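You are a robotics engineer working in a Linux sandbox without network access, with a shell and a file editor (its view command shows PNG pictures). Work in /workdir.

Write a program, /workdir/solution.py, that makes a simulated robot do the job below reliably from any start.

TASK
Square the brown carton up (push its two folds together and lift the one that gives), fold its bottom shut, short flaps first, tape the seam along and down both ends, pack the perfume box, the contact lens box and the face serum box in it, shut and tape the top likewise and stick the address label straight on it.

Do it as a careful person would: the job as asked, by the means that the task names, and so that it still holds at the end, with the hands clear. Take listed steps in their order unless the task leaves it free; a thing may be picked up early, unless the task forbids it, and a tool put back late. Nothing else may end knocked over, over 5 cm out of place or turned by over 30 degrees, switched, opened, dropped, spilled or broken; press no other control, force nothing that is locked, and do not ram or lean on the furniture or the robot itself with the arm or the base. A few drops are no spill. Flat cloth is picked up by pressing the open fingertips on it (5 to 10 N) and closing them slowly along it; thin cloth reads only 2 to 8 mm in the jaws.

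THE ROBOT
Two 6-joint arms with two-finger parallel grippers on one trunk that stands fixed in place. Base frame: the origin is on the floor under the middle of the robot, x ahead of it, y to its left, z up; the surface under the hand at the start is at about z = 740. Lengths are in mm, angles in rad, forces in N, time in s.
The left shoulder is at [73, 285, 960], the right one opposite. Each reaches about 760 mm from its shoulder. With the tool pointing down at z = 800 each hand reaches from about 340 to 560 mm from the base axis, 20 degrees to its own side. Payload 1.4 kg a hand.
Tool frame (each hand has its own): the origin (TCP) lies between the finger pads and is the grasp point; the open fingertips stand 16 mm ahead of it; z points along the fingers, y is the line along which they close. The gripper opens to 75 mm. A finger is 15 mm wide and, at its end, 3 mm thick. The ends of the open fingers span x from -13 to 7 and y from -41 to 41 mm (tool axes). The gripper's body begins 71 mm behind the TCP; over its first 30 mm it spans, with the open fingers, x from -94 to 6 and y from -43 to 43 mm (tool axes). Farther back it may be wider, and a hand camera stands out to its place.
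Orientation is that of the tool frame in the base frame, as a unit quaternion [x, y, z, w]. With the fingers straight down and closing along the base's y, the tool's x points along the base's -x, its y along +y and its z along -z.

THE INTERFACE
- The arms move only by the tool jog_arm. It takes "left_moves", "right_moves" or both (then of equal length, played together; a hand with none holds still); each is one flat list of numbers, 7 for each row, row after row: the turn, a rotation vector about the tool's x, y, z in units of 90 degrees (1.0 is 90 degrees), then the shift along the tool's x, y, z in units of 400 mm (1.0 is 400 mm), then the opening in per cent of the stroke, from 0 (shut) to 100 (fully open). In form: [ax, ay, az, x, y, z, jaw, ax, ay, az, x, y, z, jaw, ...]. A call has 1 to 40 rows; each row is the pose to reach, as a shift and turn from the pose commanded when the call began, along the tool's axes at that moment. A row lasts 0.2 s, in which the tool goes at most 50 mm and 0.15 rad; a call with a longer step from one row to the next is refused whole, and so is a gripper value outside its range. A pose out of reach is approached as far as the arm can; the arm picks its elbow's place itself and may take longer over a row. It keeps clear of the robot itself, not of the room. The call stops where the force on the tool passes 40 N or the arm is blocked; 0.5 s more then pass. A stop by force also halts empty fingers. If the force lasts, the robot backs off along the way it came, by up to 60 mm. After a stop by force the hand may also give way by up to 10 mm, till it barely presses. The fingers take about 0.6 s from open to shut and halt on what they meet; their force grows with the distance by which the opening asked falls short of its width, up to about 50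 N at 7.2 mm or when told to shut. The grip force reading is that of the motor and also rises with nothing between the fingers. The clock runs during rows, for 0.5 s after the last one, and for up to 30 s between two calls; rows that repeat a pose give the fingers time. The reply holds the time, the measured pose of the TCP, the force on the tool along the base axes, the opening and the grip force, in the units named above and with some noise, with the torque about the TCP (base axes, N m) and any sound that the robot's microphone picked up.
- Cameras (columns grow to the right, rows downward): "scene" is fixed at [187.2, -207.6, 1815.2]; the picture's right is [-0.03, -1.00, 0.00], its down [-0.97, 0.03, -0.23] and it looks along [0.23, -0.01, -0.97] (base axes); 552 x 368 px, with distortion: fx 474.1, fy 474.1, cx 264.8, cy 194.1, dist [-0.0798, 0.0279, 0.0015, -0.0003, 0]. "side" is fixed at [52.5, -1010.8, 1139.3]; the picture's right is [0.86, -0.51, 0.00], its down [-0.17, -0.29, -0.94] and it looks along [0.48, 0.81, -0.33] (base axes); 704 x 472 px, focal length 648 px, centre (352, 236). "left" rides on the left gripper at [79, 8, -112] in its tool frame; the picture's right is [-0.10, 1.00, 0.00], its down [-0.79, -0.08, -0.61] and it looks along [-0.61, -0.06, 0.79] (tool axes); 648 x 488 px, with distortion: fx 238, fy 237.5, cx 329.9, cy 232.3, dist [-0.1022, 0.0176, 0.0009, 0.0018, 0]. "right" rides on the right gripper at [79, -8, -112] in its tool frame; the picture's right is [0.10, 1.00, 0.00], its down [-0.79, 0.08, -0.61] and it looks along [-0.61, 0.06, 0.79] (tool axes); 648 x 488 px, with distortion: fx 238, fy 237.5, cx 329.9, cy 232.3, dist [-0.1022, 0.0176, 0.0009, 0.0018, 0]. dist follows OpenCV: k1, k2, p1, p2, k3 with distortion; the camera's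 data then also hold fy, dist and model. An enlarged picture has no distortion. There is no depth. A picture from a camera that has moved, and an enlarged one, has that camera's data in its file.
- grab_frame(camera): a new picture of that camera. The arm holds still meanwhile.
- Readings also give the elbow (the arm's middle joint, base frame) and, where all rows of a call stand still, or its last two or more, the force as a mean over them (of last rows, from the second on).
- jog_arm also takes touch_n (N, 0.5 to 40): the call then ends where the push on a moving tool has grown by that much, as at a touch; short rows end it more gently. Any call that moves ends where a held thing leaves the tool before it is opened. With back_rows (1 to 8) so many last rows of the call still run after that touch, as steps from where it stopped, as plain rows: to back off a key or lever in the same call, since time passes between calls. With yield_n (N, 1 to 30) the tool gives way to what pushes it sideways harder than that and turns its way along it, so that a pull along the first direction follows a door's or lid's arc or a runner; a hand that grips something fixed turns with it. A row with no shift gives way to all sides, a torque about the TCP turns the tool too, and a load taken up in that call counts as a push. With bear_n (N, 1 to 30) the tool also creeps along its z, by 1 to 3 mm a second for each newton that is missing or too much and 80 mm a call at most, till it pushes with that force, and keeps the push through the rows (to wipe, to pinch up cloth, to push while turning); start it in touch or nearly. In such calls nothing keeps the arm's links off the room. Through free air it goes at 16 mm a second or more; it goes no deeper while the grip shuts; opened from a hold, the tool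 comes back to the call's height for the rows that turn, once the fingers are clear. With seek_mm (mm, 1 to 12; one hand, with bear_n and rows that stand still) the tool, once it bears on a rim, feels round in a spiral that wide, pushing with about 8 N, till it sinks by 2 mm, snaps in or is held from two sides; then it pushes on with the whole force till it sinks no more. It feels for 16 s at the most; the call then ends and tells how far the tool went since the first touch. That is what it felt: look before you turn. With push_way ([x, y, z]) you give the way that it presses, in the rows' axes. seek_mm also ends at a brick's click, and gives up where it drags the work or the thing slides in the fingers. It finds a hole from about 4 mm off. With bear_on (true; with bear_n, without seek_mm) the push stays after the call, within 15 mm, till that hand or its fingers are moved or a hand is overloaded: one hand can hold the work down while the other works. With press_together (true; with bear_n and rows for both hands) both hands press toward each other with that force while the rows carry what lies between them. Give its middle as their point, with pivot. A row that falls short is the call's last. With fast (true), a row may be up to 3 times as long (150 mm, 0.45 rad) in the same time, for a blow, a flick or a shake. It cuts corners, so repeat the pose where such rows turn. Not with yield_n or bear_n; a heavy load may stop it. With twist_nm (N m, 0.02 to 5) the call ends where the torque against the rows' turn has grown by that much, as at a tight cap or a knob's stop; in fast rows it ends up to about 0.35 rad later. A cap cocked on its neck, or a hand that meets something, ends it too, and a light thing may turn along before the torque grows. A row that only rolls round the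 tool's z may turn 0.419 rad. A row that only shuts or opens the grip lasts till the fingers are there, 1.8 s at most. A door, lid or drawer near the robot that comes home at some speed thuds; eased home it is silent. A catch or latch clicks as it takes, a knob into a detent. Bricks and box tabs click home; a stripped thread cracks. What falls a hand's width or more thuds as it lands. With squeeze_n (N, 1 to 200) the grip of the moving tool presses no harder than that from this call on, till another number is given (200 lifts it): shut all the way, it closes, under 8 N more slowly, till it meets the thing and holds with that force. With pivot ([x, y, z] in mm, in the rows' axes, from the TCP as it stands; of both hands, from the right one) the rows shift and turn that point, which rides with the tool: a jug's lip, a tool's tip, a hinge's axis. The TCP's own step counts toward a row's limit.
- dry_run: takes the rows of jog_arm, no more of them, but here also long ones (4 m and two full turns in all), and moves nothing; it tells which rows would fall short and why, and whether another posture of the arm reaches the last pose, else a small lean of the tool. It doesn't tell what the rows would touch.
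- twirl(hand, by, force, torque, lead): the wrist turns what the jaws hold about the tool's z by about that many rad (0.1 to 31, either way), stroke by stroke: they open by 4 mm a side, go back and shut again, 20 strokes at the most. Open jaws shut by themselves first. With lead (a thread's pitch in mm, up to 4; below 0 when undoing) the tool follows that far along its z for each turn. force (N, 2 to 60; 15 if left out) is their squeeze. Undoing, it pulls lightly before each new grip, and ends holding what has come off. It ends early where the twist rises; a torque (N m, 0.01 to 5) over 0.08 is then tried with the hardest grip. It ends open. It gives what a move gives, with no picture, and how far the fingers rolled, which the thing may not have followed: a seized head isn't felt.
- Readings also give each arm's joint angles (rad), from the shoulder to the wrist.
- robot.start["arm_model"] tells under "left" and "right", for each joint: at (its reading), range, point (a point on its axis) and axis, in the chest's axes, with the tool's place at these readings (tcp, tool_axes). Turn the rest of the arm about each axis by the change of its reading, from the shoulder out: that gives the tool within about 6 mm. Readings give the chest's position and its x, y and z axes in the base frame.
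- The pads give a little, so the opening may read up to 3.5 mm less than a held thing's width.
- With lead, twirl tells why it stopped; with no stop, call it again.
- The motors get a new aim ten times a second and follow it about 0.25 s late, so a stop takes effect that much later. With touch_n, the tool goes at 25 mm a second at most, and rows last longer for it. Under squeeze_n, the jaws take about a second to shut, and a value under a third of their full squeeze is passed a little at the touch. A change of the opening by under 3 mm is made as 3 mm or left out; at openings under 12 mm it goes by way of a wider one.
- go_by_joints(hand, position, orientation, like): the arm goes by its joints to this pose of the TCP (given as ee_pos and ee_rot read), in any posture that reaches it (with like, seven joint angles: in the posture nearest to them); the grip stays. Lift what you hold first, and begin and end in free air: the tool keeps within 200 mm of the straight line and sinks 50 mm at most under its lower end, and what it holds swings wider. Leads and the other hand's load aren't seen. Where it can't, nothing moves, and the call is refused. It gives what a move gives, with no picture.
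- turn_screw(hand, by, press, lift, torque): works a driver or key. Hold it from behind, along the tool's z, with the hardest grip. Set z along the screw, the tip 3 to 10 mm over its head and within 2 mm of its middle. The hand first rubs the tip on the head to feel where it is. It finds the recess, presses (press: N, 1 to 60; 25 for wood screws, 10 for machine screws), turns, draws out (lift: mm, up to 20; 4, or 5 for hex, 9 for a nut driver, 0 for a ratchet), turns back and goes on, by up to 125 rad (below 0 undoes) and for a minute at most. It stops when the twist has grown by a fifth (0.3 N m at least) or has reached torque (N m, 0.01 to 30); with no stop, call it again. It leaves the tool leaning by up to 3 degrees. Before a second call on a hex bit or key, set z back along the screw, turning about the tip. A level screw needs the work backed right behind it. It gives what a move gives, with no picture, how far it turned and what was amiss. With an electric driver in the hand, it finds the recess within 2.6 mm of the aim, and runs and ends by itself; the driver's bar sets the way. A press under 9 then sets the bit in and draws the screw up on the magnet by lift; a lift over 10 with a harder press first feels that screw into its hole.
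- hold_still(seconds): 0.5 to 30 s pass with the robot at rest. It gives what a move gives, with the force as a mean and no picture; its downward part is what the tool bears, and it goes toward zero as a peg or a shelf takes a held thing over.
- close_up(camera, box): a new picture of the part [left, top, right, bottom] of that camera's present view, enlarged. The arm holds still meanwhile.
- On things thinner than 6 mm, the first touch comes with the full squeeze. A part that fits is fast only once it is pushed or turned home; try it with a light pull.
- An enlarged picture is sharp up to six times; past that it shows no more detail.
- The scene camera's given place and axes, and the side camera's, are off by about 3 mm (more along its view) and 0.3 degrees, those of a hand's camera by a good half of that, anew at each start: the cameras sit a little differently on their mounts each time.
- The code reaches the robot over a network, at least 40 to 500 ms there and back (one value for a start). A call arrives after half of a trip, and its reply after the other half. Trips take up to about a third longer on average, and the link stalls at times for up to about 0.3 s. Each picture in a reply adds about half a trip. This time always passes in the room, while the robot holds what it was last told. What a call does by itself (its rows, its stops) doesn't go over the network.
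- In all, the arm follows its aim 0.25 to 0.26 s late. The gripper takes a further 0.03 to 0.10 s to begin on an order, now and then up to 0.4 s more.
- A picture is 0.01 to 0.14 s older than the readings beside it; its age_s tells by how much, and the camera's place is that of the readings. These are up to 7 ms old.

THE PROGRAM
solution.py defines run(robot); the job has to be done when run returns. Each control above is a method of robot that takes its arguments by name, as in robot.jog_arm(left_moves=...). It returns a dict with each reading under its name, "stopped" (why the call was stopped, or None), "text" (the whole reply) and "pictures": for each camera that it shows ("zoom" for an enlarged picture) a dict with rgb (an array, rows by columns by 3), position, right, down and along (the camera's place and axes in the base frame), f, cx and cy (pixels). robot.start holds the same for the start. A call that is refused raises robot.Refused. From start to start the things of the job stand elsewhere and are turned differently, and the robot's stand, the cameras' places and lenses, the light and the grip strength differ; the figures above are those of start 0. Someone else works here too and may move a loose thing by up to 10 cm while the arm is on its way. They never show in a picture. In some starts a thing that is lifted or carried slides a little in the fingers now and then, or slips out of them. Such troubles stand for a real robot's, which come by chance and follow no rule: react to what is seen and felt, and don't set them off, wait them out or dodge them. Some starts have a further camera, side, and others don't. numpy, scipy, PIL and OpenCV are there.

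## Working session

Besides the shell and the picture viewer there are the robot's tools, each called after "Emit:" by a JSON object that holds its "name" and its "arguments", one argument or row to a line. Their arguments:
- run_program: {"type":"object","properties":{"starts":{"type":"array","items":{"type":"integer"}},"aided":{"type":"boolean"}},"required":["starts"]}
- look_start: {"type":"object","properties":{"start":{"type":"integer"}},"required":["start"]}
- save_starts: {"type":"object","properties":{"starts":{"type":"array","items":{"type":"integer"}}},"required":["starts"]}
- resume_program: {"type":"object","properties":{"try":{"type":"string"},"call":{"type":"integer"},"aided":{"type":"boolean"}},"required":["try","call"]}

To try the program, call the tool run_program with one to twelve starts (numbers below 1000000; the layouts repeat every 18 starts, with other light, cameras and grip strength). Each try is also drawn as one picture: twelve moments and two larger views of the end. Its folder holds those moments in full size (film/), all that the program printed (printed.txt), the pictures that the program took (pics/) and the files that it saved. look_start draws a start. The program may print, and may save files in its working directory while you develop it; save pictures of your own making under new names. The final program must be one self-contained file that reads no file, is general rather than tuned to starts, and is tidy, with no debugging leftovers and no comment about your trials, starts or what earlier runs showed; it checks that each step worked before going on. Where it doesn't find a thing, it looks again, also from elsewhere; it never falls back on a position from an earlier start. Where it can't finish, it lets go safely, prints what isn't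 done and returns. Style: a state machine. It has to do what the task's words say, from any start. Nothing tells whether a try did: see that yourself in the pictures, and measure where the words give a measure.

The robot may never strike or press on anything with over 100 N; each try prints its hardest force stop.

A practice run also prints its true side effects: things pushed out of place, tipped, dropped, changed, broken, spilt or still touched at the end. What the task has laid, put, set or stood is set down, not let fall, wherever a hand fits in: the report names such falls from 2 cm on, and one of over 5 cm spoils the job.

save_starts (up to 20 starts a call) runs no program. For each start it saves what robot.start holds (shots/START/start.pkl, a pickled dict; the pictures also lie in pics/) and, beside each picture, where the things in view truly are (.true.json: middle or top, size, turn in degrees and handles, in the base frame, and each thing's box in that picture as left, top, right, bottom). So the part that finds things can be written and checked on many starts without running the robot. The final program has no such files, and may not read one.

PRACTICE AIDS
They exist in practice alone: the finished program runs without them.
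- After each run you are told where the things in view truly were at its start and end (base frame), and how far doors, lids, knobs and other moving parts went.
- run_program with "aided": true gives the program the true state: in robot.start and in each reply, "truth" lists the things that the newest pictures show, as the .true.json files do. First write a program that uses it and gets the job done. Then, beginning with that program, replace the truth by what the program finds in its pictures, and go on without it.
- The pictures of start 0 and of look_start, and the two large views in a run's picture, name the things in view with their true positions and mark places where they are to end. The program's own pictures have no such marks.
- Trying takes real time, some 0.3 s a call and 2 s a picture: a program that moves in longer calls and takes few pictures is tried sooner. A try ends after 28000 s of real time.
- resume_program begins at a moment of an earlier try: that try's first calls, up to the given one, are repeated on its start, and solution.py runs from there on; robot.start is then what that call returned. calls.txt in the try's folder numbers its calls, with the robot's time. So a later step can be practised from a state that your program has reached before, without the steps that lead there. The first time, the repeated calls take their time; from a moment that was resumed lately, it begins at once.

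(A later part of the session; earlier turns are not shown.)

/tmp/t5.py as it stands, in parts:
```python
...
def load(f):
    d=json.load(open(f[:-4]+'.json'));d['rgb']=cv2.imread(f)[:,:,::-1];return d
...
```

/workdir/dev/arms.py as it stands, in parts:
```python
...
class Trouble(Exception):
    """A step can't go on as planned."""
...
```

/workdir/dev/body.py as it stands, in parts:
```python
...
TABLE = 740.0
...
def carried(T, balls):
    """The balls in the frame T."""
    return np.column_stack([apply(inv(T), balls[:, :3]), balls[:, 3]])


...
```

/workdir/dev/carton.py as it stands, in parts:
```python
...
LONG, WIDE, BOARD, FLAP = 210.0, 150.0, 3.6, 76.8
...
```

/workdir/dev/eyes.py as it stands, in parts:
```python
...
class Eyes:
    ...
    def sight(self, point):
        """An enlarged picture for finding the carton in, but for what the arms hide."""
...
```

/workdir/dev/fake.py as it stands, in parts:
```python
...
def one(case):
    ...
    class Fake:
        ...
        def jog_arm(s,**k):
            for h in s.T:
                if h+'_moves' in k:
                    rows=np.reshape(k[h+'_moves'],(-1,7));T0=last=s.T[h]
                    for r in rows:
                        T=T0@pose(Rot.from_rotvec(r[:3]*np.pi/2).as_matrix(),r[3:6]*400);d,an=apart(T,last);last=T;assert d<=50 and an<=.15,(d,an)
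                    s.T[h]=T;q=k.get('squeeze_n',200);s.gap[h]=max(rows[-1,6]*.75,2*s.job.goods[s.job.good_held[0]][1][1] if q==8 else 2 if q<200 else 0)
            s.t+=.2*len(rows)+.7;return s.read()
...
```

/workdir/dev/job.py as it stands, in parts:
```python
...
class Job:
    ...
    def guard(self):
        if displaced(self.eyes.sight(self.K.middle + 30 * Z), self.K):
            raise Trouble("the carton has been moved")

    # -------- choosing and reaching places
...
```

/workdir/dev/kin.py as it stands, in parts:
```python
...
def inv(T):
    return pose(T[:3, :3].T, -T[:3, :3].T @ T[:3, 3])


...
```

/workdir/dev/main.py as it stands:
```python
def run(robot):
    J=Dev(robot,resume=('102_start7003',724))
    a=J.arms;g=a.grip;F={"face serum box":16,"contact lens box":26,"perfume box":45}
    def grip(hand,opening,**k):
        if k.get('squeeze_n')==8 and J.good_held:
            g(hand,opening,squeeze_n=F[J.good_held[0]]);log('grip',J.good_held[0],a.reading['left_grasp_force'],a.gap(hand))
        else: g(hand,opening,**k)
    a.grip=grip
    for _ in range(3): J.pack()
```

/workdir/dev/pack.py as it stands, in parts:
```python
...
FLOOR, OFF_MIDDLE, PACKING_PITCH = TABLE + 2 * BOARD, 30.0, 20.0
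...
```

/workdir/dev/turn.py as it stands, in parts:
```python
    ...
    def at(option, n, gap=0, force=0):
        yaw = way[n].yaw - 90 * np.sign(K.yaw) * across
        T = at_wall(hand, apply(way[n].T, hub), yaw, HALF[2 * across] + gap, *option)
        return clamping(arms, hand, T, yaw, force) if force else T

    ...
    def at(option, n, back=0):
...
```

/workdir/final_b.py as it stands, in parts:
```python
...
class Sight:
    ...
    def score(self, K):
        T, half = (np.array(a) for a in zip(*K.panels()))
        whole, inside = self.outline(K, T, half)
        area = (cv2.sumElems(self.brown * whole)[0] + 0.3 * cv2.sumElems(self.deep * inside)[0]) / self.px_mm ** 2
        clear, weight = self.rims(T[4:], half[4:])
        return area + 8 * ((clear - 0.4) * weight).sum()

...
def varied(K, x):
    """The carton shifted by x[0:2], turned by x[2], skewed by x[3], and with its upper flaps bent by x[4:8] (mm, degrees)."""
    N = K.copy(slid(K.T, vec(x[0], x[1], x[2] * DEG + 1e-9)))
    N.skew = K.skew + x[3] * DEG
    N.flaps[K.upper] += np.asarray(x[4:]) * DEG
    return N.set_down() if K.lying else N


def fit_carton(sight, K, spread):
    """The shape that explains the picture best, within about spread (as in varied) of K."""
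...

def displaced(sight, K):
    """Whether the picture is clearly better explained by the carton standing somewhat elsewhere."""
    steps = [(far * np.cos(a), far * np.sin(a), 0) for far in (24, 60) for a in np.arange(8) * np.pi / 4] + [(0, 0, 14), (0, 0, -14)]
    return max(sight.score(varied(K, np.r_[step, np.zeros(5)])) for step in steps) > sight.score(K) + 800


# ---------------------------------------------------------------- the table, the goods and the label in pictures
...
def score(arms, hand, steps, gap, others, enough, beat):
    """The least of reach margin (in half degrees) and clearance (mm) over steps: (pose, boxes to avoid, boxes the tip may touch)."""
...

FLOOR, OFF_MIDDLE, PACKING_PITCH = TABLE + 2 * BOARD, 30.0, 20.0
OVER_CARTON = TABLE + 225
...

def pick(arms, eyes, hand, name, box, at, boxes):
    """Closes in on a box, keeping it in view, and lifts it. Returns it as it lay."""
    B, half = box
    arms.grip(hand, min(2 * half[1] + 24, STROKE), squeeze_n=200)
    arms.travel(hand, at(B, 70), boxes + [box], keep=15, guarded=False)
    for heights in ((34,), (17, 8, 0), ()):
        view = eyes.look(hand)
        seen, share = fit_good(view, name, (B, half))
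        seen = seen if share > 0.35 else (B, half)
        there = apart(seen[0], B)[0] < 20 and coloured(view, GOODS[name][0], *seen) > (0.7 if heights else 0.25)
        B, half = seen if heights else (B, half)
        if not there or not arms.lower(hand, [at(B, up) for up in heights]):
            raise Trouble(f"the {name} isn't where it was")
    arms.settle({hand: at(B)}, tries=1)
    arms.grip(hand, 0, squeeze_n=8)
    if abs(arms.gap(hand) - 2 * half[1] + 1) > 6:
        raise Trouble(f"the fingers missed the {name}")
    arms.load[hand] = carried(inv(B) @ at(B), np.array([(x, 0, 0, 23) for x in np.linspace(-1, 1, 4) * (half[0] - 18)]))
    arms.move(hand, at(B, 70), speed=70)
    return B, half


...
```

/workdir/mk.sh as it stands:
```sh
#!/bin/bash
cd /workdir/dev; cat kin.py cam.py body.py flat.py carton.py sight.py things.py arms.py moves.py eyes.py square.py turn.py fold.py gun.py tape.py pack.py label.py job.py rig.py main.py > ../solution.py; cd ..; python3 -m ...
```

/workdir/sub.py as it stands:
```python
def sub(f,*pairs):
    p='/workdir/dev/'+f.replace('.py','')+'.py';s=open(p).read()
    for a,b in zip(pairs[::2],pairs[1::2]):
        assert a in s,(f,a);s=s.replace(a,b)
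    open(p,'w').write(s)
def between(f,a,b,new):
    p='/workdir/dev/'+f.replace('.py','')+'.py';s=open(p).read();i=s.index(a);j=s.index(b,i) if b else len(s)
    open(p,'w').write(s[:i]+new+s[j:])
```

```bash
cd /workdir && cat > /tmp/e.py <<'E'
from sub import *
sub('pack','FLOOR, OFF_MIDDLE, PACKING_PITCH = TABLE + 2 * BOARD, 30.0, 20.0','FLOOR, OFF_MIDDLE, PACKING_PITCH, BOX_SQUEEZE = TABLE + 2 * BOARD, 30.0, 20.0, 18',
'arms.grip(hand, 0, squeeze_n=8)','arms.grip(hand, 0, squeeze_n=BOX_SQUEEZE)',
'''    arms.load[hand] = carried(inv(B) @ at(B), np.array([(x, 0, 0, 23) for x in np.linspace(-1, 1, 4) * (half[0] - 18)]))
''','''    arms.load[hand] = box_load(inv(B) @ at(B), half)
''','''def pick(arms, eyes''','''def box_load(grip, half):
    """The balls of a box in the hand, level and drooping from the place of the grip."""
    along = np.linspace(-1, 1, 4) * (half[0] - 18)
    return carried(grip, np.array([(x, 0, -droop * abs(x - grip[0, 3]), 23) for x in along for droop in (0, 0.6)]))


def pick(arms, eyes''')
between('sight','def displaced(',None,'''def displaced(sight, K):
    """The carton where it stands now, if the picture is clearly better explained by its standing somewhat elsewhere."""
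    steps = [(far * np.cos(a), far * np.sin(a), 0) for far in (24, 60) for a in np.arange(8) * np.pi / 4] + [(0, 0, 14), (0, 0, -14)]
    N = max((varied(K, np.r_[step, np.zeros(5)]) for step in steps), key=sight.score)
    return fit_carton(sight, N, (30, 30, 12, 0, 0, 0, 0, 0))[0] if sight.score(N) > sight.score(K) + 800 else None
''')
sub('job','''        if displaced(self.eyes.sight(self.K.middle + 30 * Z), self.K):
            raise Trouble("the carton has been moved")
''','''        moved = displaced(self.eyes.sight(self.K.middle + 30 * Z), self.K)
        if moved:
            self.K = moved
            raise Trouble("the carton has been moved")
''')
E
PYTHONPATH=. python3 /tmp/e.py; sed -i 's/if q==8 else/if q==BOX_SQUEEZE else/' dev/fake.py; grep -n "squeeze_n=" dev/*.py | grep -v "=200" | cut -c1-150; printf 'def run(robot):\n    Dev(robot).run()\n' > dev/main.py; ./mk.sh; cat dev/turn.py; cat /tmp/mc_out.txt; grep -h -c "has been moved" runs/09[57]_*/log.txt runs/102_*/log.txt runs/10[01]_*/printed.txt | tr '\n' ' '
```

```text
dev/fold.py:113:    arms.grip(hand, 0, squeeze_n=squeeze)
dev/main.py:6:            g(hand,opening,squeeze_n=F[J.good_held[0]]);log('grip',J.good_held[0],a.reading['left_grasp_force'],a.gap(hand))
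dev/pack.py:54:    arms.grip(hand, 0, squeeze_n=BOX_SQUEEZE)
dev/turn.py:186:    arms.grip(hand, 0, squeeze_n=30)

# ---------------------------------------------------------------- carrying the carton between the fingertips

TIP_CORNERS = np.array([(x, y, 16) for x in (-8, 5) for y in (-3, 3)], float)
CLAMP = 14.0


def at_wall(hand, point, yaw, half, lean, way):
    """Shut fingertips so far to the hand's side of a point, on the level axis that is turned by yaw."""
    far, left = rot(Z, yaw * DEG + 1e-9).T[:2]
    own = SIDE[hand] * left
    away = own * np.cos(way * DEG) - far * np.sin(way * DEG)
    R = leaning(away, lean, np.cross(Z, away) * SIDE[hand])
    corner = TIP_CORNERS[np.argmax(TIP_CORNERS @ R.T @ (1e-3 * R[:, 0] - own))]
    return placed(R, point + own * half, corner)


def clamping(arms, hand, T, yaw, force):
    return arms.exerting(hand, T, (TIP, -force * SIDE[hand] * rot(Z, yaw * DEG + 1e-9)[:, 1]))


def tumbled(K):
    """The carton with its near side turned up."""
    return K.set_down(turned(K.T, K.left, np.pi / 2, K.middle))


def carry_way(K, N):
    """The carton's states on the way from K to N, and the point in it that the fingertips' axis goes through.

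    To lay the carton down, that axis is near one long wall: the carton's own weight tips it while it is lifted,
    and it comes down on the arc round its lid's lower edge.
    """
    stations = [K.moved(*(K.middle + s * (N.middle - K.middle))[:2], K.yaw + s * (N.yaw - K.yaw)) for s in (0, 0.5, 1)]
    if K.lying == N.lying:
        return [K, *[M.copy(shifted(M.T, 20 * Z)) for M in stations], N], K.T[:3, :3].T @ (28 * Z)
    hub = K.T[:3, :3].T @ (-38 * K.far - 6 * Z)
    edge = N.middle - (WALL_HALF[0] + FLAP) * N.far - HALF[2] * Z
    landing = [N.copy(turned(N.T, N.left, 1e-9 - a * DEG, edge)) for a in (30, 20, 10, 0)]
    first, last = apply(K.T, hub) + 15 * K.far, apply(landing[0].T, hub) + 8 * Z
    first[2] = last[2]
    hanging = [K.copy(placed(rot(M.left, tilt * DEG) @ M.T[:3, :3], first + s * (last - first), hub))
               for M, s, tilt in zip(stations, (0, 0.5, 1), (55, 80, 80))]
    return [K, *hanging, *landing], hub


def carry_posture(arms, K, N, hand, boxes, across):
    """For carrying the carton from K to N by its short walls, or across by its long ones; at(station, gap, force)."""
    way, hub = carry_way(K, N)

    def at(option, n, gap=0, force=0):
        yaw = way[n].yaw - 90 * np.sign(K.yaw) * across
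        T = at_wall(hand, apply(way[n].T, hub), yaw, HALF[2 * across] + gap, *option)
        return clamping(arms, hand, T, yaw, force) if force else T

    def steps(at):
        return ([(at(n, 22), boxes + way[n].panels(), []) for n in (0, -1)]
                + [(at(n), boxes, way[n].panels()) for n in (0, 2, -1)]
                + [(at(n, 0, CLAMP), [], []) for n in (1, 3)])

    return choose(arms, hand, at, choices((42, 48, 36, 55, 62), (15, 0, 30, 45, -15, 60)), steps, 0, 8)


def carry_postures(arms, K, N, boxes):
    """Both hands' postures: on the long walls only where the carton is turned too far for the short ones."""
    def spare(postures):
        return min(posture.spare for posture in postures.values())

    usual = {h: carry_posture(arms, K, N, h, boxes, False) for h in HANDS}
    if spare(usual) >= 0 or abs(K.yaw) < 45 or N.lying:
        return usual
    return max(usual, {h: carry_posture(arms, K, N, h, boxes, True) for h in HANDS}, key=spare)


def carry_spare(arms, K, N, boxes):
    room = min(carton_room(M, boxes) for M in carry_way(K, N)[0][1:])
    return min(room - 3, *(posture.spare - 2 for posture in carry_postures(arms, K, N, boxes).values()))


def carry(arms, K, N, boxes):
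    """Lifts the carton between the two hands and sets it down as N."""
    way, _ = carry_way(K, N)
    at = {h: need(posture, "carry the carton") for h, posture in carry_postures(arms, K, N, boxes).items()}

    def go(stations, force, speed, gap=0):
        arms.follow({h: [at[h](n, gap, force) for n in stations] for h in HANDS}, speed, 0.4)

    for hand in HANDS:
        arms.grip(hand, 0, squeeze_n=200)
        arms.travel(hand, at[hand](0, 22), boxes + K.panels(), keep=12)
    go([0], 0, 40)
    go([0], CLAMP, 30)
    go([1], CLAMP, 30)
    go([2, 3], CLAMP, 70)
    go(range(4, len(way)), CLAMP, 40)
    go([-1], 0, 40)
    go([-1], 0, 50, 22)

# ---------------------------------------------------------------- standing the open carton up by a flap

HOOK_BEND = 22.0


def flap_way(K, N, pitch):
    """The carton's states, as (carton, bend of the pinched flap): tipped on its far edge by a finger, then carried."""
    if K.lying:
        end = -int(np.sign(K.T[:3, 1] @ K.far))
        crease, _, way, out = K.flap(-end, K.facing(-Z))
        edge = apply(K.T, crease + FLAP * way * (abs(way[1]) > 0.5) + BOARD / 2 * out)
        tilt = max(pitch - HOOK_BEND, 1)
        hooked = [(K.copy(turned(K.T, K.left, a * DEG + 1e-9, edge)), a - pitch) for a in (0, tilt / 2, tilt)]
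    else:
        hooked, tilt = [(K, 0)] * 3, 90
    way = []
    for s in (0.02, 0.12, 0.25, 0.4, 0.55, 0.7, 0.85, 1):
        M = K.set_down(blend(hooked[-1][0].T, N.T, s))
        way.append((M.copy(shifted(M.T, 9 * Z)), min(0, tilt + s * (90 - tilt) - pitch)))
    return hooked + way + [(N, 0)]


def flap_room(way, boxes):
    """The carton's room on such a way, less what it may stray from it once it has left its place."""
    late = [M for M, _ in way[6:11]]
    late += [A.copy(blend(A.T, B.T, 0.5)) for A, B in zip(late, late[1:]) if way[0][0].lying]
    early, room = (min(carton_room(M, boxes) for M in states) for states in ([M for M, _ in way[2:6]], late))
    return min(early - 3, min(room - 16, (room - 26) / 3) if way[0][0].lying else room - 6)


def flap_posture(arms, K, N, hand, boxes):
    """A pinch on a long flap that takes the carton from K to N; at(station, back)."""
    end, i = N.upper, N.facing(N.far if K.lying else -N.far)
    ways = {pitch: flap_way(K, N, pitch) for pitch in ((30, 40, 50) if K.lying else (0,))}
    rooms = {pitch: flap_room(way, boxes) for pitch, way in ways.items()}
    pitches = [pitch for pitch in ways if rooms[pitch] >= min(0, max(rooms.values()))]

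    def at(option, n, back=0):
        pitch, lean, aside, flip = option
        M, bend = ways[pitch][n]
        angle = K.flaps[end][i] + (bend * DEG if n > 2 else 0)
        crease, along, way, out = M.flap(end, i, angle)
        rim = crease + way * FLAP
        _, _, way, out = M.flap(end, i, K.flaps[end][i] + bend * DEG)
        own = along * np.sign(M.T[:3, :3] @ along @ K.left) * SIDE[hand]
        z = -way * np.cos(lean * DEG) - own * np.sin(lean * DEG)
        under = (20, 28, 28)[n] if n < 3 and K.lying else 0
        return M.T @ placed(frame(z, flip * own), rim + way * (back - 28) + own * aside + out * under)

    def steps(at):
        stations = [(0, 55)] + [(n, 0) for n in (0, 2, 4, 6, 8, 10, 11)] + [(11, 45)]
        return [(at(n, back), boxes, ways[at.args[0][0]][n][0].without((end, i))) for n, back in stations]

    if rooms[pitches[0]] < -10:
        return Posture(rooms[pitches[0]], None)
    found = choose(arms, hand, at, choices(pitches, (35, 45, 25, 55), (40, 55, 20), (1, -1)), steps, 50, 10)
    return Posture(min(found.spare, rooms[found.at.args[0][0]] + 4), found.at)


def flap_spare(arms, K, N, boxes):
    return max(flap_posture(arms, K, N, h, boxes).spare for h in HANDS) - 2


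def unhook(arms, hand, T, N, boxes):
    """Lifts the hanging carton off what its lower edge has come down on, and lowers it beside that. Returns the shift."""
    def way(option):
        up, aside = option
        return [shifted(T, up * Z), shifted(T, up * Z + aside), shifted(T, aside)]

    def merit(option):
        reach = min(arms.solve(hand, P)[1] for P in way(option))
        return min(reach, 0.02), option[0], carton_room(N.copy(shifted(N.T, option[1])), boxes)

    option = max(product((70, 55, 40, 25), [rot(Z, a * DEG + 1e-9) @ N.far * -40 for a in (0, -40, 40)]), key=merit)
    note("unhook", *option)
    arms.move(hand, *way(option), speed=50)
    return option[1]


def carry_by_flap(arms, K, N, boxes):
    """Takes the open carton by a long flap and stands it down as N."""
    postures = {h: flap_posture(arms, K, N, h, boxes) for h in HANDS}
    hand = max(HANDS, key=lambda h: postures[h].spare)
    at = need(postures[hand], "take the carton by a flap")
    note("by flap", hand, at.args[0], postures[hand].spare)
    arms.grip(hand, 60, squeeze_n=200)
    arms.travel(hand, at(0, 55), boxes + K.panels(), keep=10)
    arms.move(hand, at(0), at(1), at(2), speed=50)
    arms.grip(hand, 0, squeeze_n=30)
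    if not 0.6 < arms.gap(hand) < 6:
        raise Trouble(f"the {hand} hand didn't get hold of the flap")
    arms.move(hand, *[at(n) for n in range(3, 11)], speed=70, spin=0.4)
    note("carried", arms.miss(hand))
    back = np.zeros(3)
    if arms.miss(hand)[2] > 15:
        back = unhook(arms, hand, at(10), N, boxes)
    arms.move(hand, shifted(at(11), back), speed=25)
    note("down", arms.miss(hand), arms.force(hand))
    arms.grip(hand, 40, squeeze_n=200)
    arms.move(hand, shifted(at(11, 45), back), speed=60)
23 L5 1292s someone gun [ 609.6 -575.3] | need carry the carton -1 | need fold a long flap -1
41 L5 1285s need fold a long flap -1
0 0 0 0 0 0 0 0 0 0 0 0 0 0 0 0 0 0 0 0 0 0 0 0 2 0 0 0 0 0 0 0 0 0 0 0 0 0 0 0 0 0 0 0 0 0 0 0 0 0 0 0 0 0 0 0 0 0 0 0 
```

Emit:
{"name": "run_program", "arguments": {
  "starts": [7005,7008,7019,6020,8010,8011,8015,8016,8020,8022,8026,8027]
}}

```text
start 7005: the program ran to its end; ended at 1702 s after 991 calls; force stops 0; side effects: none; picture: runs/105_start7005/film.png
truly, at the start (base frame, mm): brown carton middle [489.0, -87.0, 742.0], turned -63.0 degrees; perfume box middle [467.0, 170.0, 758.0], turned 47.0 degrees; brown carton inside top [449.0, -108.0, 818.0], turned -63.0 degrees; contact lens box middle [400.0, 319.0, 753.0], turned -66.0 degrees; face serum box middle [590.0, 282.0, 757.0], turned 6.0 degrees; address label middle [602.0, 121.0, 815.0], turned -67.0 degrees; brown carton left bottom flap middle [400.0, -99.0, 748.0], turned to 0.0 degrees (shut 90.0, open 0.0); brown carton front bottom flap middle [410.0, -128.0, 742.0], turned to 0.0 degrees (shut 90.0, open 0.0); brown carton left wall middle [475.0, -60.0, 748.0], turned to 2.0 degrees (shut 90.0, open 0.0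); brown carton back bottom flap middle [479.0, -261.0, 751.0], turned to 0.0 degrees (shut 90.0, open 0.0); brown carton left top flap middle [550.0, -21.0, 748.0], turned to 0.0 degrees (shut 90.0, open 0.0); brown carton front top flap middle [568.0, -46.0, 742.0], turned to 0.0 degrees (shut 90.0, open 0.0); brown carton right bottom flap middle [496.0, -286.0, 744.0], turned to -0.0 degrees (shut 90.0, open 0.0); brown carton back wall middle [558.0, -220.0, 751.0], turned to 178.0 degrees (shut 90.0, open 0.0); brown carton right wall middle [572.0, -247.0, 744.0], turned to 2.0 degrees (shut 90.0, open 0.0); label feeder middle [632.0, 134.0, 777.0], turned -67.0 degrees
truly, at the end (base frame, mm): brown carton middle [483.0, -76.0, 792.0], turned -49.0 degrees; perfume box middle [430.0, -125.0, 765.0], turned -47.0 degrees; brown carton inside top [425.0, -127.0, 748.0], turned -49.0 degrees; contact lens box middle [384.0, -158.0, 760.0], turned 129.0 degrees; face serum box middle [472.0, -93.0, 764.0], turned 131.0 degrees; address label middle [398.0, -154.0, 845.0], turned -139.0 degrees
truly, parts that move: brown carton left bottom flap turns from 90 (shut) to 0 (open) degrees: 0 at the start, 0 to 141.2 on the way, 89.7 at the end; brown carton front bottom flap turns from 90 (shut) to 0 (open) degrees: 0 at the start, -26 to 90.3 on the way, 90 at the end; brown carton left wall turns from 90 (shut) to 0 (open) degrees: 2 at the start, 2 to 135 on the way, 89.7 at the end; brown carton back bottom flap turns from 90 (shut) to 0 (open) degrees: 0 at the start, -16.5 to 90.3 on the way, 90 at the end; brown carton left top flap turns from 90 (shut) to 0 (open) degrees: 0 at the start, -1.5 to 138.8 on the way, 89.9 at the end; brown carton front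 top flap turns from 90 (shut) to 0 (open) degrees: 0 at the start, -27.1 to 90.3 on the way, 90.2 at the end; brown carton right bottom flap turns from 90 (shut) to 0 (open) degrees: -0 at the start, -0 to 145.5 on the way, 89.7 at the end; brown carton back wall turns from 90 (shut) to 0 (open) degrees: 178 at the start, 45 to 178 on the way, 90.3 at the end
pack: stopped in row 6 (left hand): the held thing left the tool
pack: the hand has met a flap

start 7008: the program ran to its end; ended at 273 s after 180 calls; force stops 0; side effects: none; picture: runs/105_start7008/film.png
truly, at the start (base frame, mm): brown carton middle [343.0, -190.0, 742.0], turned -95.0 degrees; perfume box middle [325.0, 132.0, 758.0], turned -164.0 degrees; brown carton inside top [299.0, -186.0, 818.0], turned -95.0 degrees; contact lens box middle [422.0, 24.0, 753.0], turned 85.0 degrees; face serum box middle [423.0, 293.0, 757.0], turned -72.0 degrees; address label middle [528.0, 90.0, 815.0], turned -81.0 degrees; brown carton left bottom flap middle [261.0, -153.0, 748.0], turned to 0.0 degrees (shut 90.0, open 0.0); brown carton left wall middle [346.0, -160.0, 748.0], turned to 2.0 degrees (shut 90.0, open 0.0); brown carton front bottom flap middle [255.0, -182.0, 742.0], turned to 0.0 degrees (shut 90.0, open 0.0); brown carton left top flap middle [430.0, -168.0, 748.0], turned to 0.0 degrees (shut 90.0, open 0.0); brown carton front top flap middle [432.0, -198.0, 742.0], turned to 0.0 degrees (shut 90.0, open 0.0); label feeder middle [560.0, 95.0, 777.0], turned -81.0 degrees; brown carton back bottom flap middle [241.0, -332.0, 751.0], turned to 0.0 degrees (shut 90.0, open 0.0); brown carton back wall middle [330.0, -340.0, 751.0], turned to 178.0 degrees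 (shut 90.0, open 0.0); brown carton right bottom flap middle [242.0, -362.0, 744.0], turned to -0.0 degrees (shut 90.0, open 0.0); brown carton right wall middle [327.0, -370.0, 744.0], turned to 2.0 degrees (shut 90.0, open 0.0)
truly, at the end (base frame, mm): brown carton middle [343.0, -190.0, 742.0], turned -95.0 degrees; perfume box middle [325.0, 132.0, 758.0], turned -164.0 degrees; brown carton inside top [299.0, -186.0, 818.0], turned -95.0 degrees; contact lens box middle [422.0, 24.0, 753.0], turned 85.0 degrees; face serum box middle [423.0, 293.0, 757.0], turned -72.0 degrees; address label middle [528.0, 90.0, 815.0], turned -81.0 degrees
truly, parts that move: brown carton left bottom flap turns from 90 (shut) to 0 (open) degrees: 0 at the start, 0 to 0 on the way, 0 at the end; brown carton left wall turns from 90 (shut) to 0 (open) degrees: 2 at the start, 2 to 2 on the way, 2 at the end; brown carton front bottom flap turns from 90 (shut) to 0 (open) degrees: 0 at the start, 0 to 0 on the way, 0 at the end; brown carton left top flap turns from 90 (shut) to 0 (open) degrees: 0 at the start, 0 to 0 on the way, 0 at the end; brown carton front top flap turns from 90 (shut) to 0 (open) degrees: 0 at the start, 0 to 0 on the way, 0 at the end; brown carton back bottom flap turns from 90 (shut) to 0 (open) degrees: 0 at the start, 0 to 0 on the way, 0 at the end; brown carton back wall turns from 90 (shut) to 0 (open) degrees: 178 at the start, 178 to 178 on the way, 178 at the end; brown carton right bottom flap turns from 90 (shut) to 0 (open) degrees: -0 at the start, -0 to -0 on the way, -0 at the end
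clear_table: the contact lens box isn't where it was
clear_table: the contact lens box isn't where it was
clear_table: the contact lens box isn't where it was
clear_table: the contact lens box isn't where it was
clear_table: the contact lens box isn't where it was
clear_table: the contact lens box isn't where it was
clear_table: I didn't manage to move the contact lens box aside

start 7019: the program ran to its end; ended at 1617 s after 969 calls; force stops 0; side effects: none; picture: runs/105_start7019/film.png
truly, at the start (base frame, mm): brown carton middle [449.0, -274.0, 742.0], turned -55.0 degrees; perfume box middle [331.0, -109.0, 758.0], turned 164.0 degrees; brown carton inside top [413.0, -299.0, 818.0], turned -55.0 degrees; contact lens box middle [344.0, 150.0, 753.0], turned 179.0 degrees; face serum box middle [427.0, -46.0, 757.0], turned 95.0 degrees; address label middle [533.0, -17.0, 815.0], turned -108.0 degrees; brown carton left bottom flap middle [362.0, -298.0, 748.0], turned to 0.0 degrees (shut 90.0, open 0.0); brown carton front bottom flap middle [376.0, -325.0, 742.0], turned to 0.1 degrees (shut 90.0, open 0.0); brown carton left wall middle [432.0, -249.0, 748.0], turned to 2.0 degrees (shut 90.0, open 0.0); brown carton left top flap middle [502.0, -201.0, 748.0], turned to 0.0 degrees (shut 90.0, open 0.0); brown carton front top flap middle [522.0, -223.0, 742.0], turned to 0.0 degrees (shut 90.0, open 0.0); brown carton back bottom flap middle [462.0, -448.0, 751.0], turned to 0.0 degrees (shut 90.0, open 0.0); brown carton back wall middle [535.0, -397.0, 751.0], turned to 178.0 degrees (shut 90.0, open 0.0); brown carton right bottom flap middle [482.0, -470.0, 744.0], turned to -0.0 degrees (shut 90.0, open 0.0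); brown carton right wall middle [552.0, -422.0, 744.0], turned to 2.0 degrees (shut 90.0, open 0.0); brown carton back top flap middle [608.0, -346.0, 751.0], turned to -0.1 degrees (shut 90.0, open 0.0)
truly, at the end (base frame, mm): brown carton middle [482.0, -80.0, 792.0], turned -49.0 degrees; perfume box middle [432.0, -129.0, 765.0], turned -48.0 degrees; brown carton inside top [424.0, -131.0, 748.0], turned -49.0 degrees; contact lens box middle [386.0, -164.0, 760.0], turned -51.0 degrees; face serum box middle [471.0, -100.0, 764.0], turned -49.0 degrees; address label middle [400.0, -157.0, 845.0], turned -138.0 degrees; folded pyjama top middle [420.0, 847.0, 771.0], turned -89.0 degrees; red tape gun middle [479.0, -697.0, 769.0], turned 12.0 degrees; folded pyjama top middle [411.0, 850.0, 750.0], turned -91.0 degrees
truly, parts that move: brown carton left bottom flap turns from 90 (shut) to 0 (open) degrees: 0 at the start, 0 to 143.5 on the way, 89.7 at the end; brown carton front bottom flap turns from 90 (shut) to 0 (open) degrees: 0.1 at the start, -23.6 to 90.3 on the way, 90 at the end; brown carton left wall turns from 90 (shut) to 0 (open) degrees: 2 at the start, 2 to 135 on the way, 88.7 at the end; brown carton left top flap turns from 90 (shut) to 0 (open) degrees: 0 at the start, -1.5 to 143.6 on the way, 90 at the end; brown carton front top flap turns from 90 (shut) to 0 (open) degrees: 0 at the start, -26.5 to 90.3 on the way, 90.2 at the end; brown carton back bottom flap turns from 90 (shut) to 0 (open) degrees: 0 at the start, -27.8 to 90.3 on the way, 90 at the end; brown carton back wall turns from 90 (shut) to 0 (open) degrees: 178 at the start, 45 to 178 on the way, 91.3 at the end; brown carton right bottom flap turns from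 90 (shut) to 0 (open) degrees: -0 at the start, -0 to 148.2 on the way, 89.7 at the end

start 6020: the program ran to its end; ended at 1574 s after 861 calls; force stops 0; side effects: none; picture: runs/105_start6020/film.png
truly, at the start (base frame, mm): brown carton middle [340.0, -108.0, 742.0], turned -79.0 degrees; perfume box middle [357.0, 194.0, 758.0], turned 119.0 degrees; brown carton inside top [296.0, -117.0, 818.0], turned -79.0 degrees; contact lens box middle [272.0, 184.0, 753.0], turned 95.0 degrees; face serum box middle [526.0, 264.0, 757.0], turned -100.0 degrees; address label middle [535.0, 101.0, 815.0], turned -118.0 degrees; brown carton left wall middle [334.0, -79.0, 748.0], turned to 2.0 degrees (shut 90.0, open 0.0); brown carton left bottom flap middle [251.0, -96.0, 748.0], turned to 0.0 degrees (shut 90.0, open 0.0); brown carton front bottom flap middle [253.0, -126.0, 742.0], turned to 0.0 degrees (shut 90.0, open 0.0); brown carton left top flap middle [417.0, -62.0, 748.0], turned to 0.0 degrees (shut 90.0, open 0.0); brown carton front top flap middle [427.0, -91.0, 742.0], turned to 0.0 degrees (shut 90.0, open 0.0); brown carton back wall middle [370.0, -255.0, 751.0], turned to 178.0 degrees (shut 90.0, open 0.0); brown carton back bottom flap middle [283.0, -273.0, 751.0], turned to 0.0 degrees (shut 90.0, open 0.0); brown carton back top flap middle [457.0, -238.0, 751.0], turned to 0.0 degrees (shut 90.0, open 0.0); brown carton right wall middle [376.0, -285.0, 744.0], turned to 2.0 degrees (shut 90.0, open 0.0); brown carton right bottom flap middle [293.0, -302.0, 744.0], turned to -0.0 degrees (shut 90.0, open 0.0)
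truly, at the end (base frame, mm): brown carton middle [424.0, -123.0, 792.0], turned -52.0 degrees; perfume box middle [375.0, -167.0, 765.0], turned -52.0 degrees; brown carton inside top [363.0, -171.0, 748.0], turned -52.0 degrees; contact lens box middle [324.0, -206.0, 760.0], turned 128.0 degrees; face serum box middle [413.0, -140.0, 764.0], turned 128.0 degrees; address label middle [338.0, -193.0, 845.0], turned -141.0 degrees; red tape gun middle [454.0, -498.0, 769.0], turned 22.0 degrees; brown carton back wall middle [305.0, -220.0, 792.0], turned to 91.3 degrees (shut 90.0, open 0.0)
truly, parts that move: brown carton left wall turns from 90 (shut) to 0 (open) degrees: 2 at the start, 2 to 135 on the way, 88.7 at the end; brown carton left bottom flap turns from 90 (shut) to 0 (open) degrees: 0 at the start, 0 to 139.8 on the way, 89.7 at the end; brown carton front bottom flap turns from 90 (shut) to 0 (open) degrees: 0 at the start, -25.9 to 90.3 on the way, 90 at the end; brown carton left top flap turns from 90 (shut) to 0 (open) degrees: 0 at the start, 0 to 143.1 on the way, 90 at the end; brown carton front top flap turns from 90 (shut) to 0 (open) degrees: 0 at the start, -19.9 to 90.3 on the way, 90.2 at the end; brown carton back wall turns from 90 (shut) to 0 (open) degrees: 178 at the start, 45 to 178 on the way, 91.3 at the end; brown carton back bottom flap turns from 90 (shut) to 0 (open) degrees: 0 at the start, -14.9 to 90.3 on the way, 90 at the end; brown carton back top flap turns from 90 (shut) to 0 (open) degrees: 0 at the start, -21.7 to 90.3 on the way, 90.3 at the end

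start 8010: the program ran to its end; ended at 2059 s after 1185 calls; force stops 0; side effects: none; picture: runs/105_start8010/film.png
truly, at the start (base frame, mm): brown carton middle [452.0, -280.0, 742.0], turned -75.0 degrees; perfume box middle [316.0, 31.0, 758.0], turned -53.0 degrees; brown carton inside top [409.0, -292.0, 818.0], turned -75.0 degrees; contact lens box middle [225.0, -164.0, 753.0], turned 95.0 degrees; face serum box middle [253.0, 154.0, 757.0], turned -68.0 degrees; address label middle [507.0, -85.0, 815.0], turned -71.0 degrees; brown carton left bottom flap middle [362.0, -273.0, 748.0], turned to 0.0 degrees (shut 90.0, open 0.0); brown carton front bottom flap middle [366.0, -303.0, 742.0], turned to 0.1 degrees (shut 90.0, open 0.0); brown carton left wall middle [444.0, -251.0, 748.0], turned to 2.0 degrees (shut 90.0, open 0.0); label feeder middle [539.0, -74.0, 777.0], turned -71.0 degrees; brown carton back bottom flap middle [405.0, -448.0, 751.0], turned to 0.0 degrees (shut 90.0, open 0.0); brown carton right bottom flap middle [417.0, -476.0, 744.0], turned to -0.0 degrees (shut 90.0, open 0.0); brown carton back wall middle [491.0, -425.0, 751.0], turned to 178.0 degrees (shut 90.0, open 0.0); brown carton left top flap middle [526.0, -229.0, 748.0], turned to 0.0 degrees (shut 90.0, open 0.0); brown carton front top flap middle [538.0, -257.0, 742.0], turned to 0.0 degrees (shut 90.0, open 0.0); brown carton back top flap middle [577.0, -402.0, 751.0], turned to -0.1 degrees (shut 90.0, open 0.0)
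truly, at the end (base frame, mm): brown carton middle [422.0, 22.0, 792.0], turned -89.0 degrees; perfume box middle [351.0, 11.0, 765.0], turned 93.0 degrees; brown carton inside top [346.0, 21.0, 748.0], turned -89.0 degrees; contact lens box middle [295.0, 10.0, 760.0], turned 89.0 degrees; face serum box middle [402.0, 11.0, 764.0], turned 92.0 degrees; address label middle [298.0, 28.0, 845.0], turned 2.0 degrees; red tape gun middle [437.0, -616.0, 769.0], turned 10.0 degrees; folded pyjama top middle [370.0, 847.0, 771.0], turned -89.0 degrees; folded pyjama top middle [361.0, 850.0, 750.0], turned -91.0 degrees
truly, parts that move: brown carton left bottom flap turns from 90 (shut) to 0 (open) degrees: 0 at the start, 0 to 136.3 on the way, 89.7 at the end; brown carton front bottom flap turns from 90 (shut) to 0 (open) degrees: 0.1 at the start, -22.9 to 90.3 on the way, 90 at the end; brown carton left wall turns from 90 (shut) to 0 (open) degrees: 2 at the start, 2 to 135 on the way, 89 at the end; brown carton back bottom flap turns from 90 (shut) to 0 (open) degrees: 0 at the start, -26.1 to 90.3 on the way, 90 at the end; brown carton right bottom flap turns from 90 (shut) to 0 (open) degrees: -0 at the start, -0 to 144.9 on the way, 89.7 at the end; brown carton back wall turns from 90 (shut) to 0 (open) degrees: 178 at the start, 45 to 178 on the way, 91 at the end; brown carton left top flap turns from 90 (shut) to 0 (open) degrees: 0 at the start, 0 to 136.3 on the way, 89.9 at the end; brown carton front top flap turns from 90 (shut) to 0 (open) degrees: 0 at the start, -27.9 to 90.3 on the way, 90.2 at the end
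peel_label: the label has stayed on its feeder
peel_label: the label has stayed on its feeder
peel_label: the label has stayed on its feeder
peel_label: the label has stayed on its feeder
peel_label: the label has stayed on its feeder

start 8011: the program ran to its end; ended at 1728 s after 1059 calls; force stops 0; side effects: none; picture: runs/105_start8011/film.png
truly, at the start (base frame, mm): brown carton middle [529.0, -151.0, 742.0], turned -72.0 degrees; perfume box middle [381.0, 36.0, 758.0], turned -178.0 degrees; brown carton inside top [486.0, -165.0, 818.0], turned -72.0 degrees; contact lens box middle [420.0, 220.0, 753.0], turned 142.0 degrees; face serum box middle [490.0, 38.0, 757.0], turned 33.0 degrees; address label middle [618.0, 68.0, 815.0], turned -68.0 degrees; brown carton left bottom flap middle [439.0, -149.0, 748.0], turned to 0.0 degrees (shut 90.0, open 0.0); brown carton front bottom flap middle [444.0, -179.0, 742.0], turned to 0.0 degrees (shut 90.0, open 0.0); brown carton back bottom flap middle [490.0, -321.0, 751.0], turned to 0.0 degrees (shut 90.0, open 0.0); brown carton left wall middle [520.0, -123.0, 748.0], turned to 2.0 degrees (shut 90.0, open 0.0); brown carton right bottom flap middle [503.0, -349.0, 744.0], turned to -0.0 degrees (shut 90.0, open 0.0); brown carton back wall middle [575.0, -294.0, 751.0], turned to 178.0 degrees (shut 90.0, open 0.0); brown carton right wall middle [584.0, -323.0, 744.0], turned to 2.0 degrees (shut 90.0, open 0.0); brown carton left top flap middle [601.0, -97.0, 748.0], turned to 0.0 degrees (shut 90.0, open 0.0); brown carton front top flap middle [613.0, -124.0, 742.0], turned to 0.0 degrees (shut 90.0, open 0.0); brown carton back top flap middle [659.0, -267.0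, 751.0], turned to 0.0 degrees (shut 90.0, open 0.0)
truly, at the end (base frame, mm): brown carton middle [448.0, -147.0, 792.0], turned -86.0 degrees; perfume box middle [379.0, -157.0, 765.0], turned -85.0 degrees; brown carton inside top [371.0, -153.0, 748.0], turned -86.0 degrees; contact lens box middle [319.0, -161.0, 760.0], turned -86.0 degrees; face serum box middle [429.0, -156.0, 764.0], turned 95.0 degrees; address label middle [333.0, -158.0, 845.0], turned -175.0 degrees
truly, parts that move: brown carton left bottom flap turns from 90 (shut) to 0 (open) degrees: 0 at the start, 0 to 143.6 on the way, 89.7 at the end; brown carton front bottom flap turns from 90 (shut) to 0 (open) degrees: 0 at the start, -26.4 to 90.3 on the way, 90 at the end; brown carton back bottom flap turns from 90 (shut) to 0 (open) degrees: 0 at the start, -14.9 to 90.3 on the way, 90 at the end; brown carton left wall turns from 90 (shut) to 0 (open) degrees: 2 at the start, 2 to 135 on the way, 88.9 at the end; brown carton right bottom flap turns from 90 (shut) to 0 (open) degrees: -0 at the start, -0 to 147.1 on the way, 89.7 at the end; brown carton back wall turns from 90 (shut) to 0 (open) degrees: 178 at the start, 45 to 178 on the way, 91.1 at the end; brown carton right wall turns from 90 (shut) to 0 (open) degrees: 2 at the start, 2 to 135 on the way, 88.9 at the end; brown carton left top flap turns from 90 (shut) to 0 (open) degrees: 0 at the start, 0 to 141.7 on the way, 89.9 at the end
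pack: the hand has met a flap
peel_label: the label has stayed on its feeder

start 8015: the program ran to its end; ended at 2018 s after 1162 calls; force stops 0; side effects: none; picture: runs/105_start8015/film.png
truly, at the start (base frame, mm): brown carton middle [482.0, -193.0, 742.0], turned -110.0 degrees; perfume box middle [390.0, 8.0, 758.0], turned -28.0 degrees; brown carton inside top [440.0, -177.0, 818.0], turned -110.0 degrees; contact lens box middle [523.0, 156.0, 753.0], turned 92.0 degrees; face serum box middle [328.0, 189.0, 757.0], turned -17.0 degrees; address label middle [508.0, 10.0, 815.0], turned -90.0 degrees; brown carton front bottom flap middle [398.0, -162.0, 742.0], turned to 0.0 degrees (shut 90.0, open 0.0); brown carton left bottom flap middle [412.0, -135.0, 748.0], turned to 0.0 degrees (shut 90.0, open 0.0); brown carton back bottom flap middle [347.0, -303.0, 751.0], turned to 0.0 degrees (shut 90.0, open 0.0); brown carton right bottom flap middle [340.0, -333.0, 744.0], turned to -0.0 degrees (shut 90.0, open 0.0); brown carton left wall middle [492.0, -164.0, 748.0], turned to 2.0 degrees (shut 90.0, open 0.0); brown carton back wall middle [430.0, -333.0, 751.0], turned to 178.0 degrees (shut 90.0, open 0.0); brown carton right wall middle [420.0, -362.0, 744.0], turned to 2.0 degrees (shut 90.0, open 0.0); brown carton left top flap middle [572.0, -193.0, 748.0], turned to 0.0 degrees (shut 90.0, open 0.0); brown carton front top flap middle [565.0, -223.0, 742.0], turned to 0.0 degrees (shut 90.0, open 0.0); label feeder middle [541.0, 10.0, 777.0], turned -90.0 degrees
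truly, at the end (base frame, mm): brown carton middle [449.0, -222.0, 792.0], turned -63.0 degrees; perfume box middle [388.0, -261.0, 765.0], turned 117.0 degrees; brown carton inside top [380.0, -256.0, 748.0], turned -63.0 degrees; contact lens box middle [337.0, -289.0, 760.0], turned 117.0 degrees; face serum box middle [437.0, -241.0, 764.0], turned 117.0 degrees; address label middle [352.0, -280.0, 845.0], turned -153.0 degrees; brown carton back wall middle [313.0, -293.0, 792.0], turned to 91.2 degrees (shut 90.0, open 0.0); brown carton back top flap middle [347.0, -276.0, 843.0], turned to 90.2 degrees (shut 90.0, open 0.0); brown carton right top flap middle [411.0, -319.0, 839.0], turned to 89.9 degrees (shut 90.0, open 0.0); brown carton right wall middle [429.0, -353.0, 792.0], turned to 88.8 degrees (shut 90.0, open 0.0); brown carton back bottom flap middle [347.0, -276.0, 742.0], turned to 90.0 degrees (shut 90.0, open 0.0); brown carton right bottom flap middle [411.0, -319.0, 745.0], turned to 89.7 degrees (shut 90.0, open 0.0); red tape gun middle [536.0, -575.0, 769.0], turned 35.0 degrees
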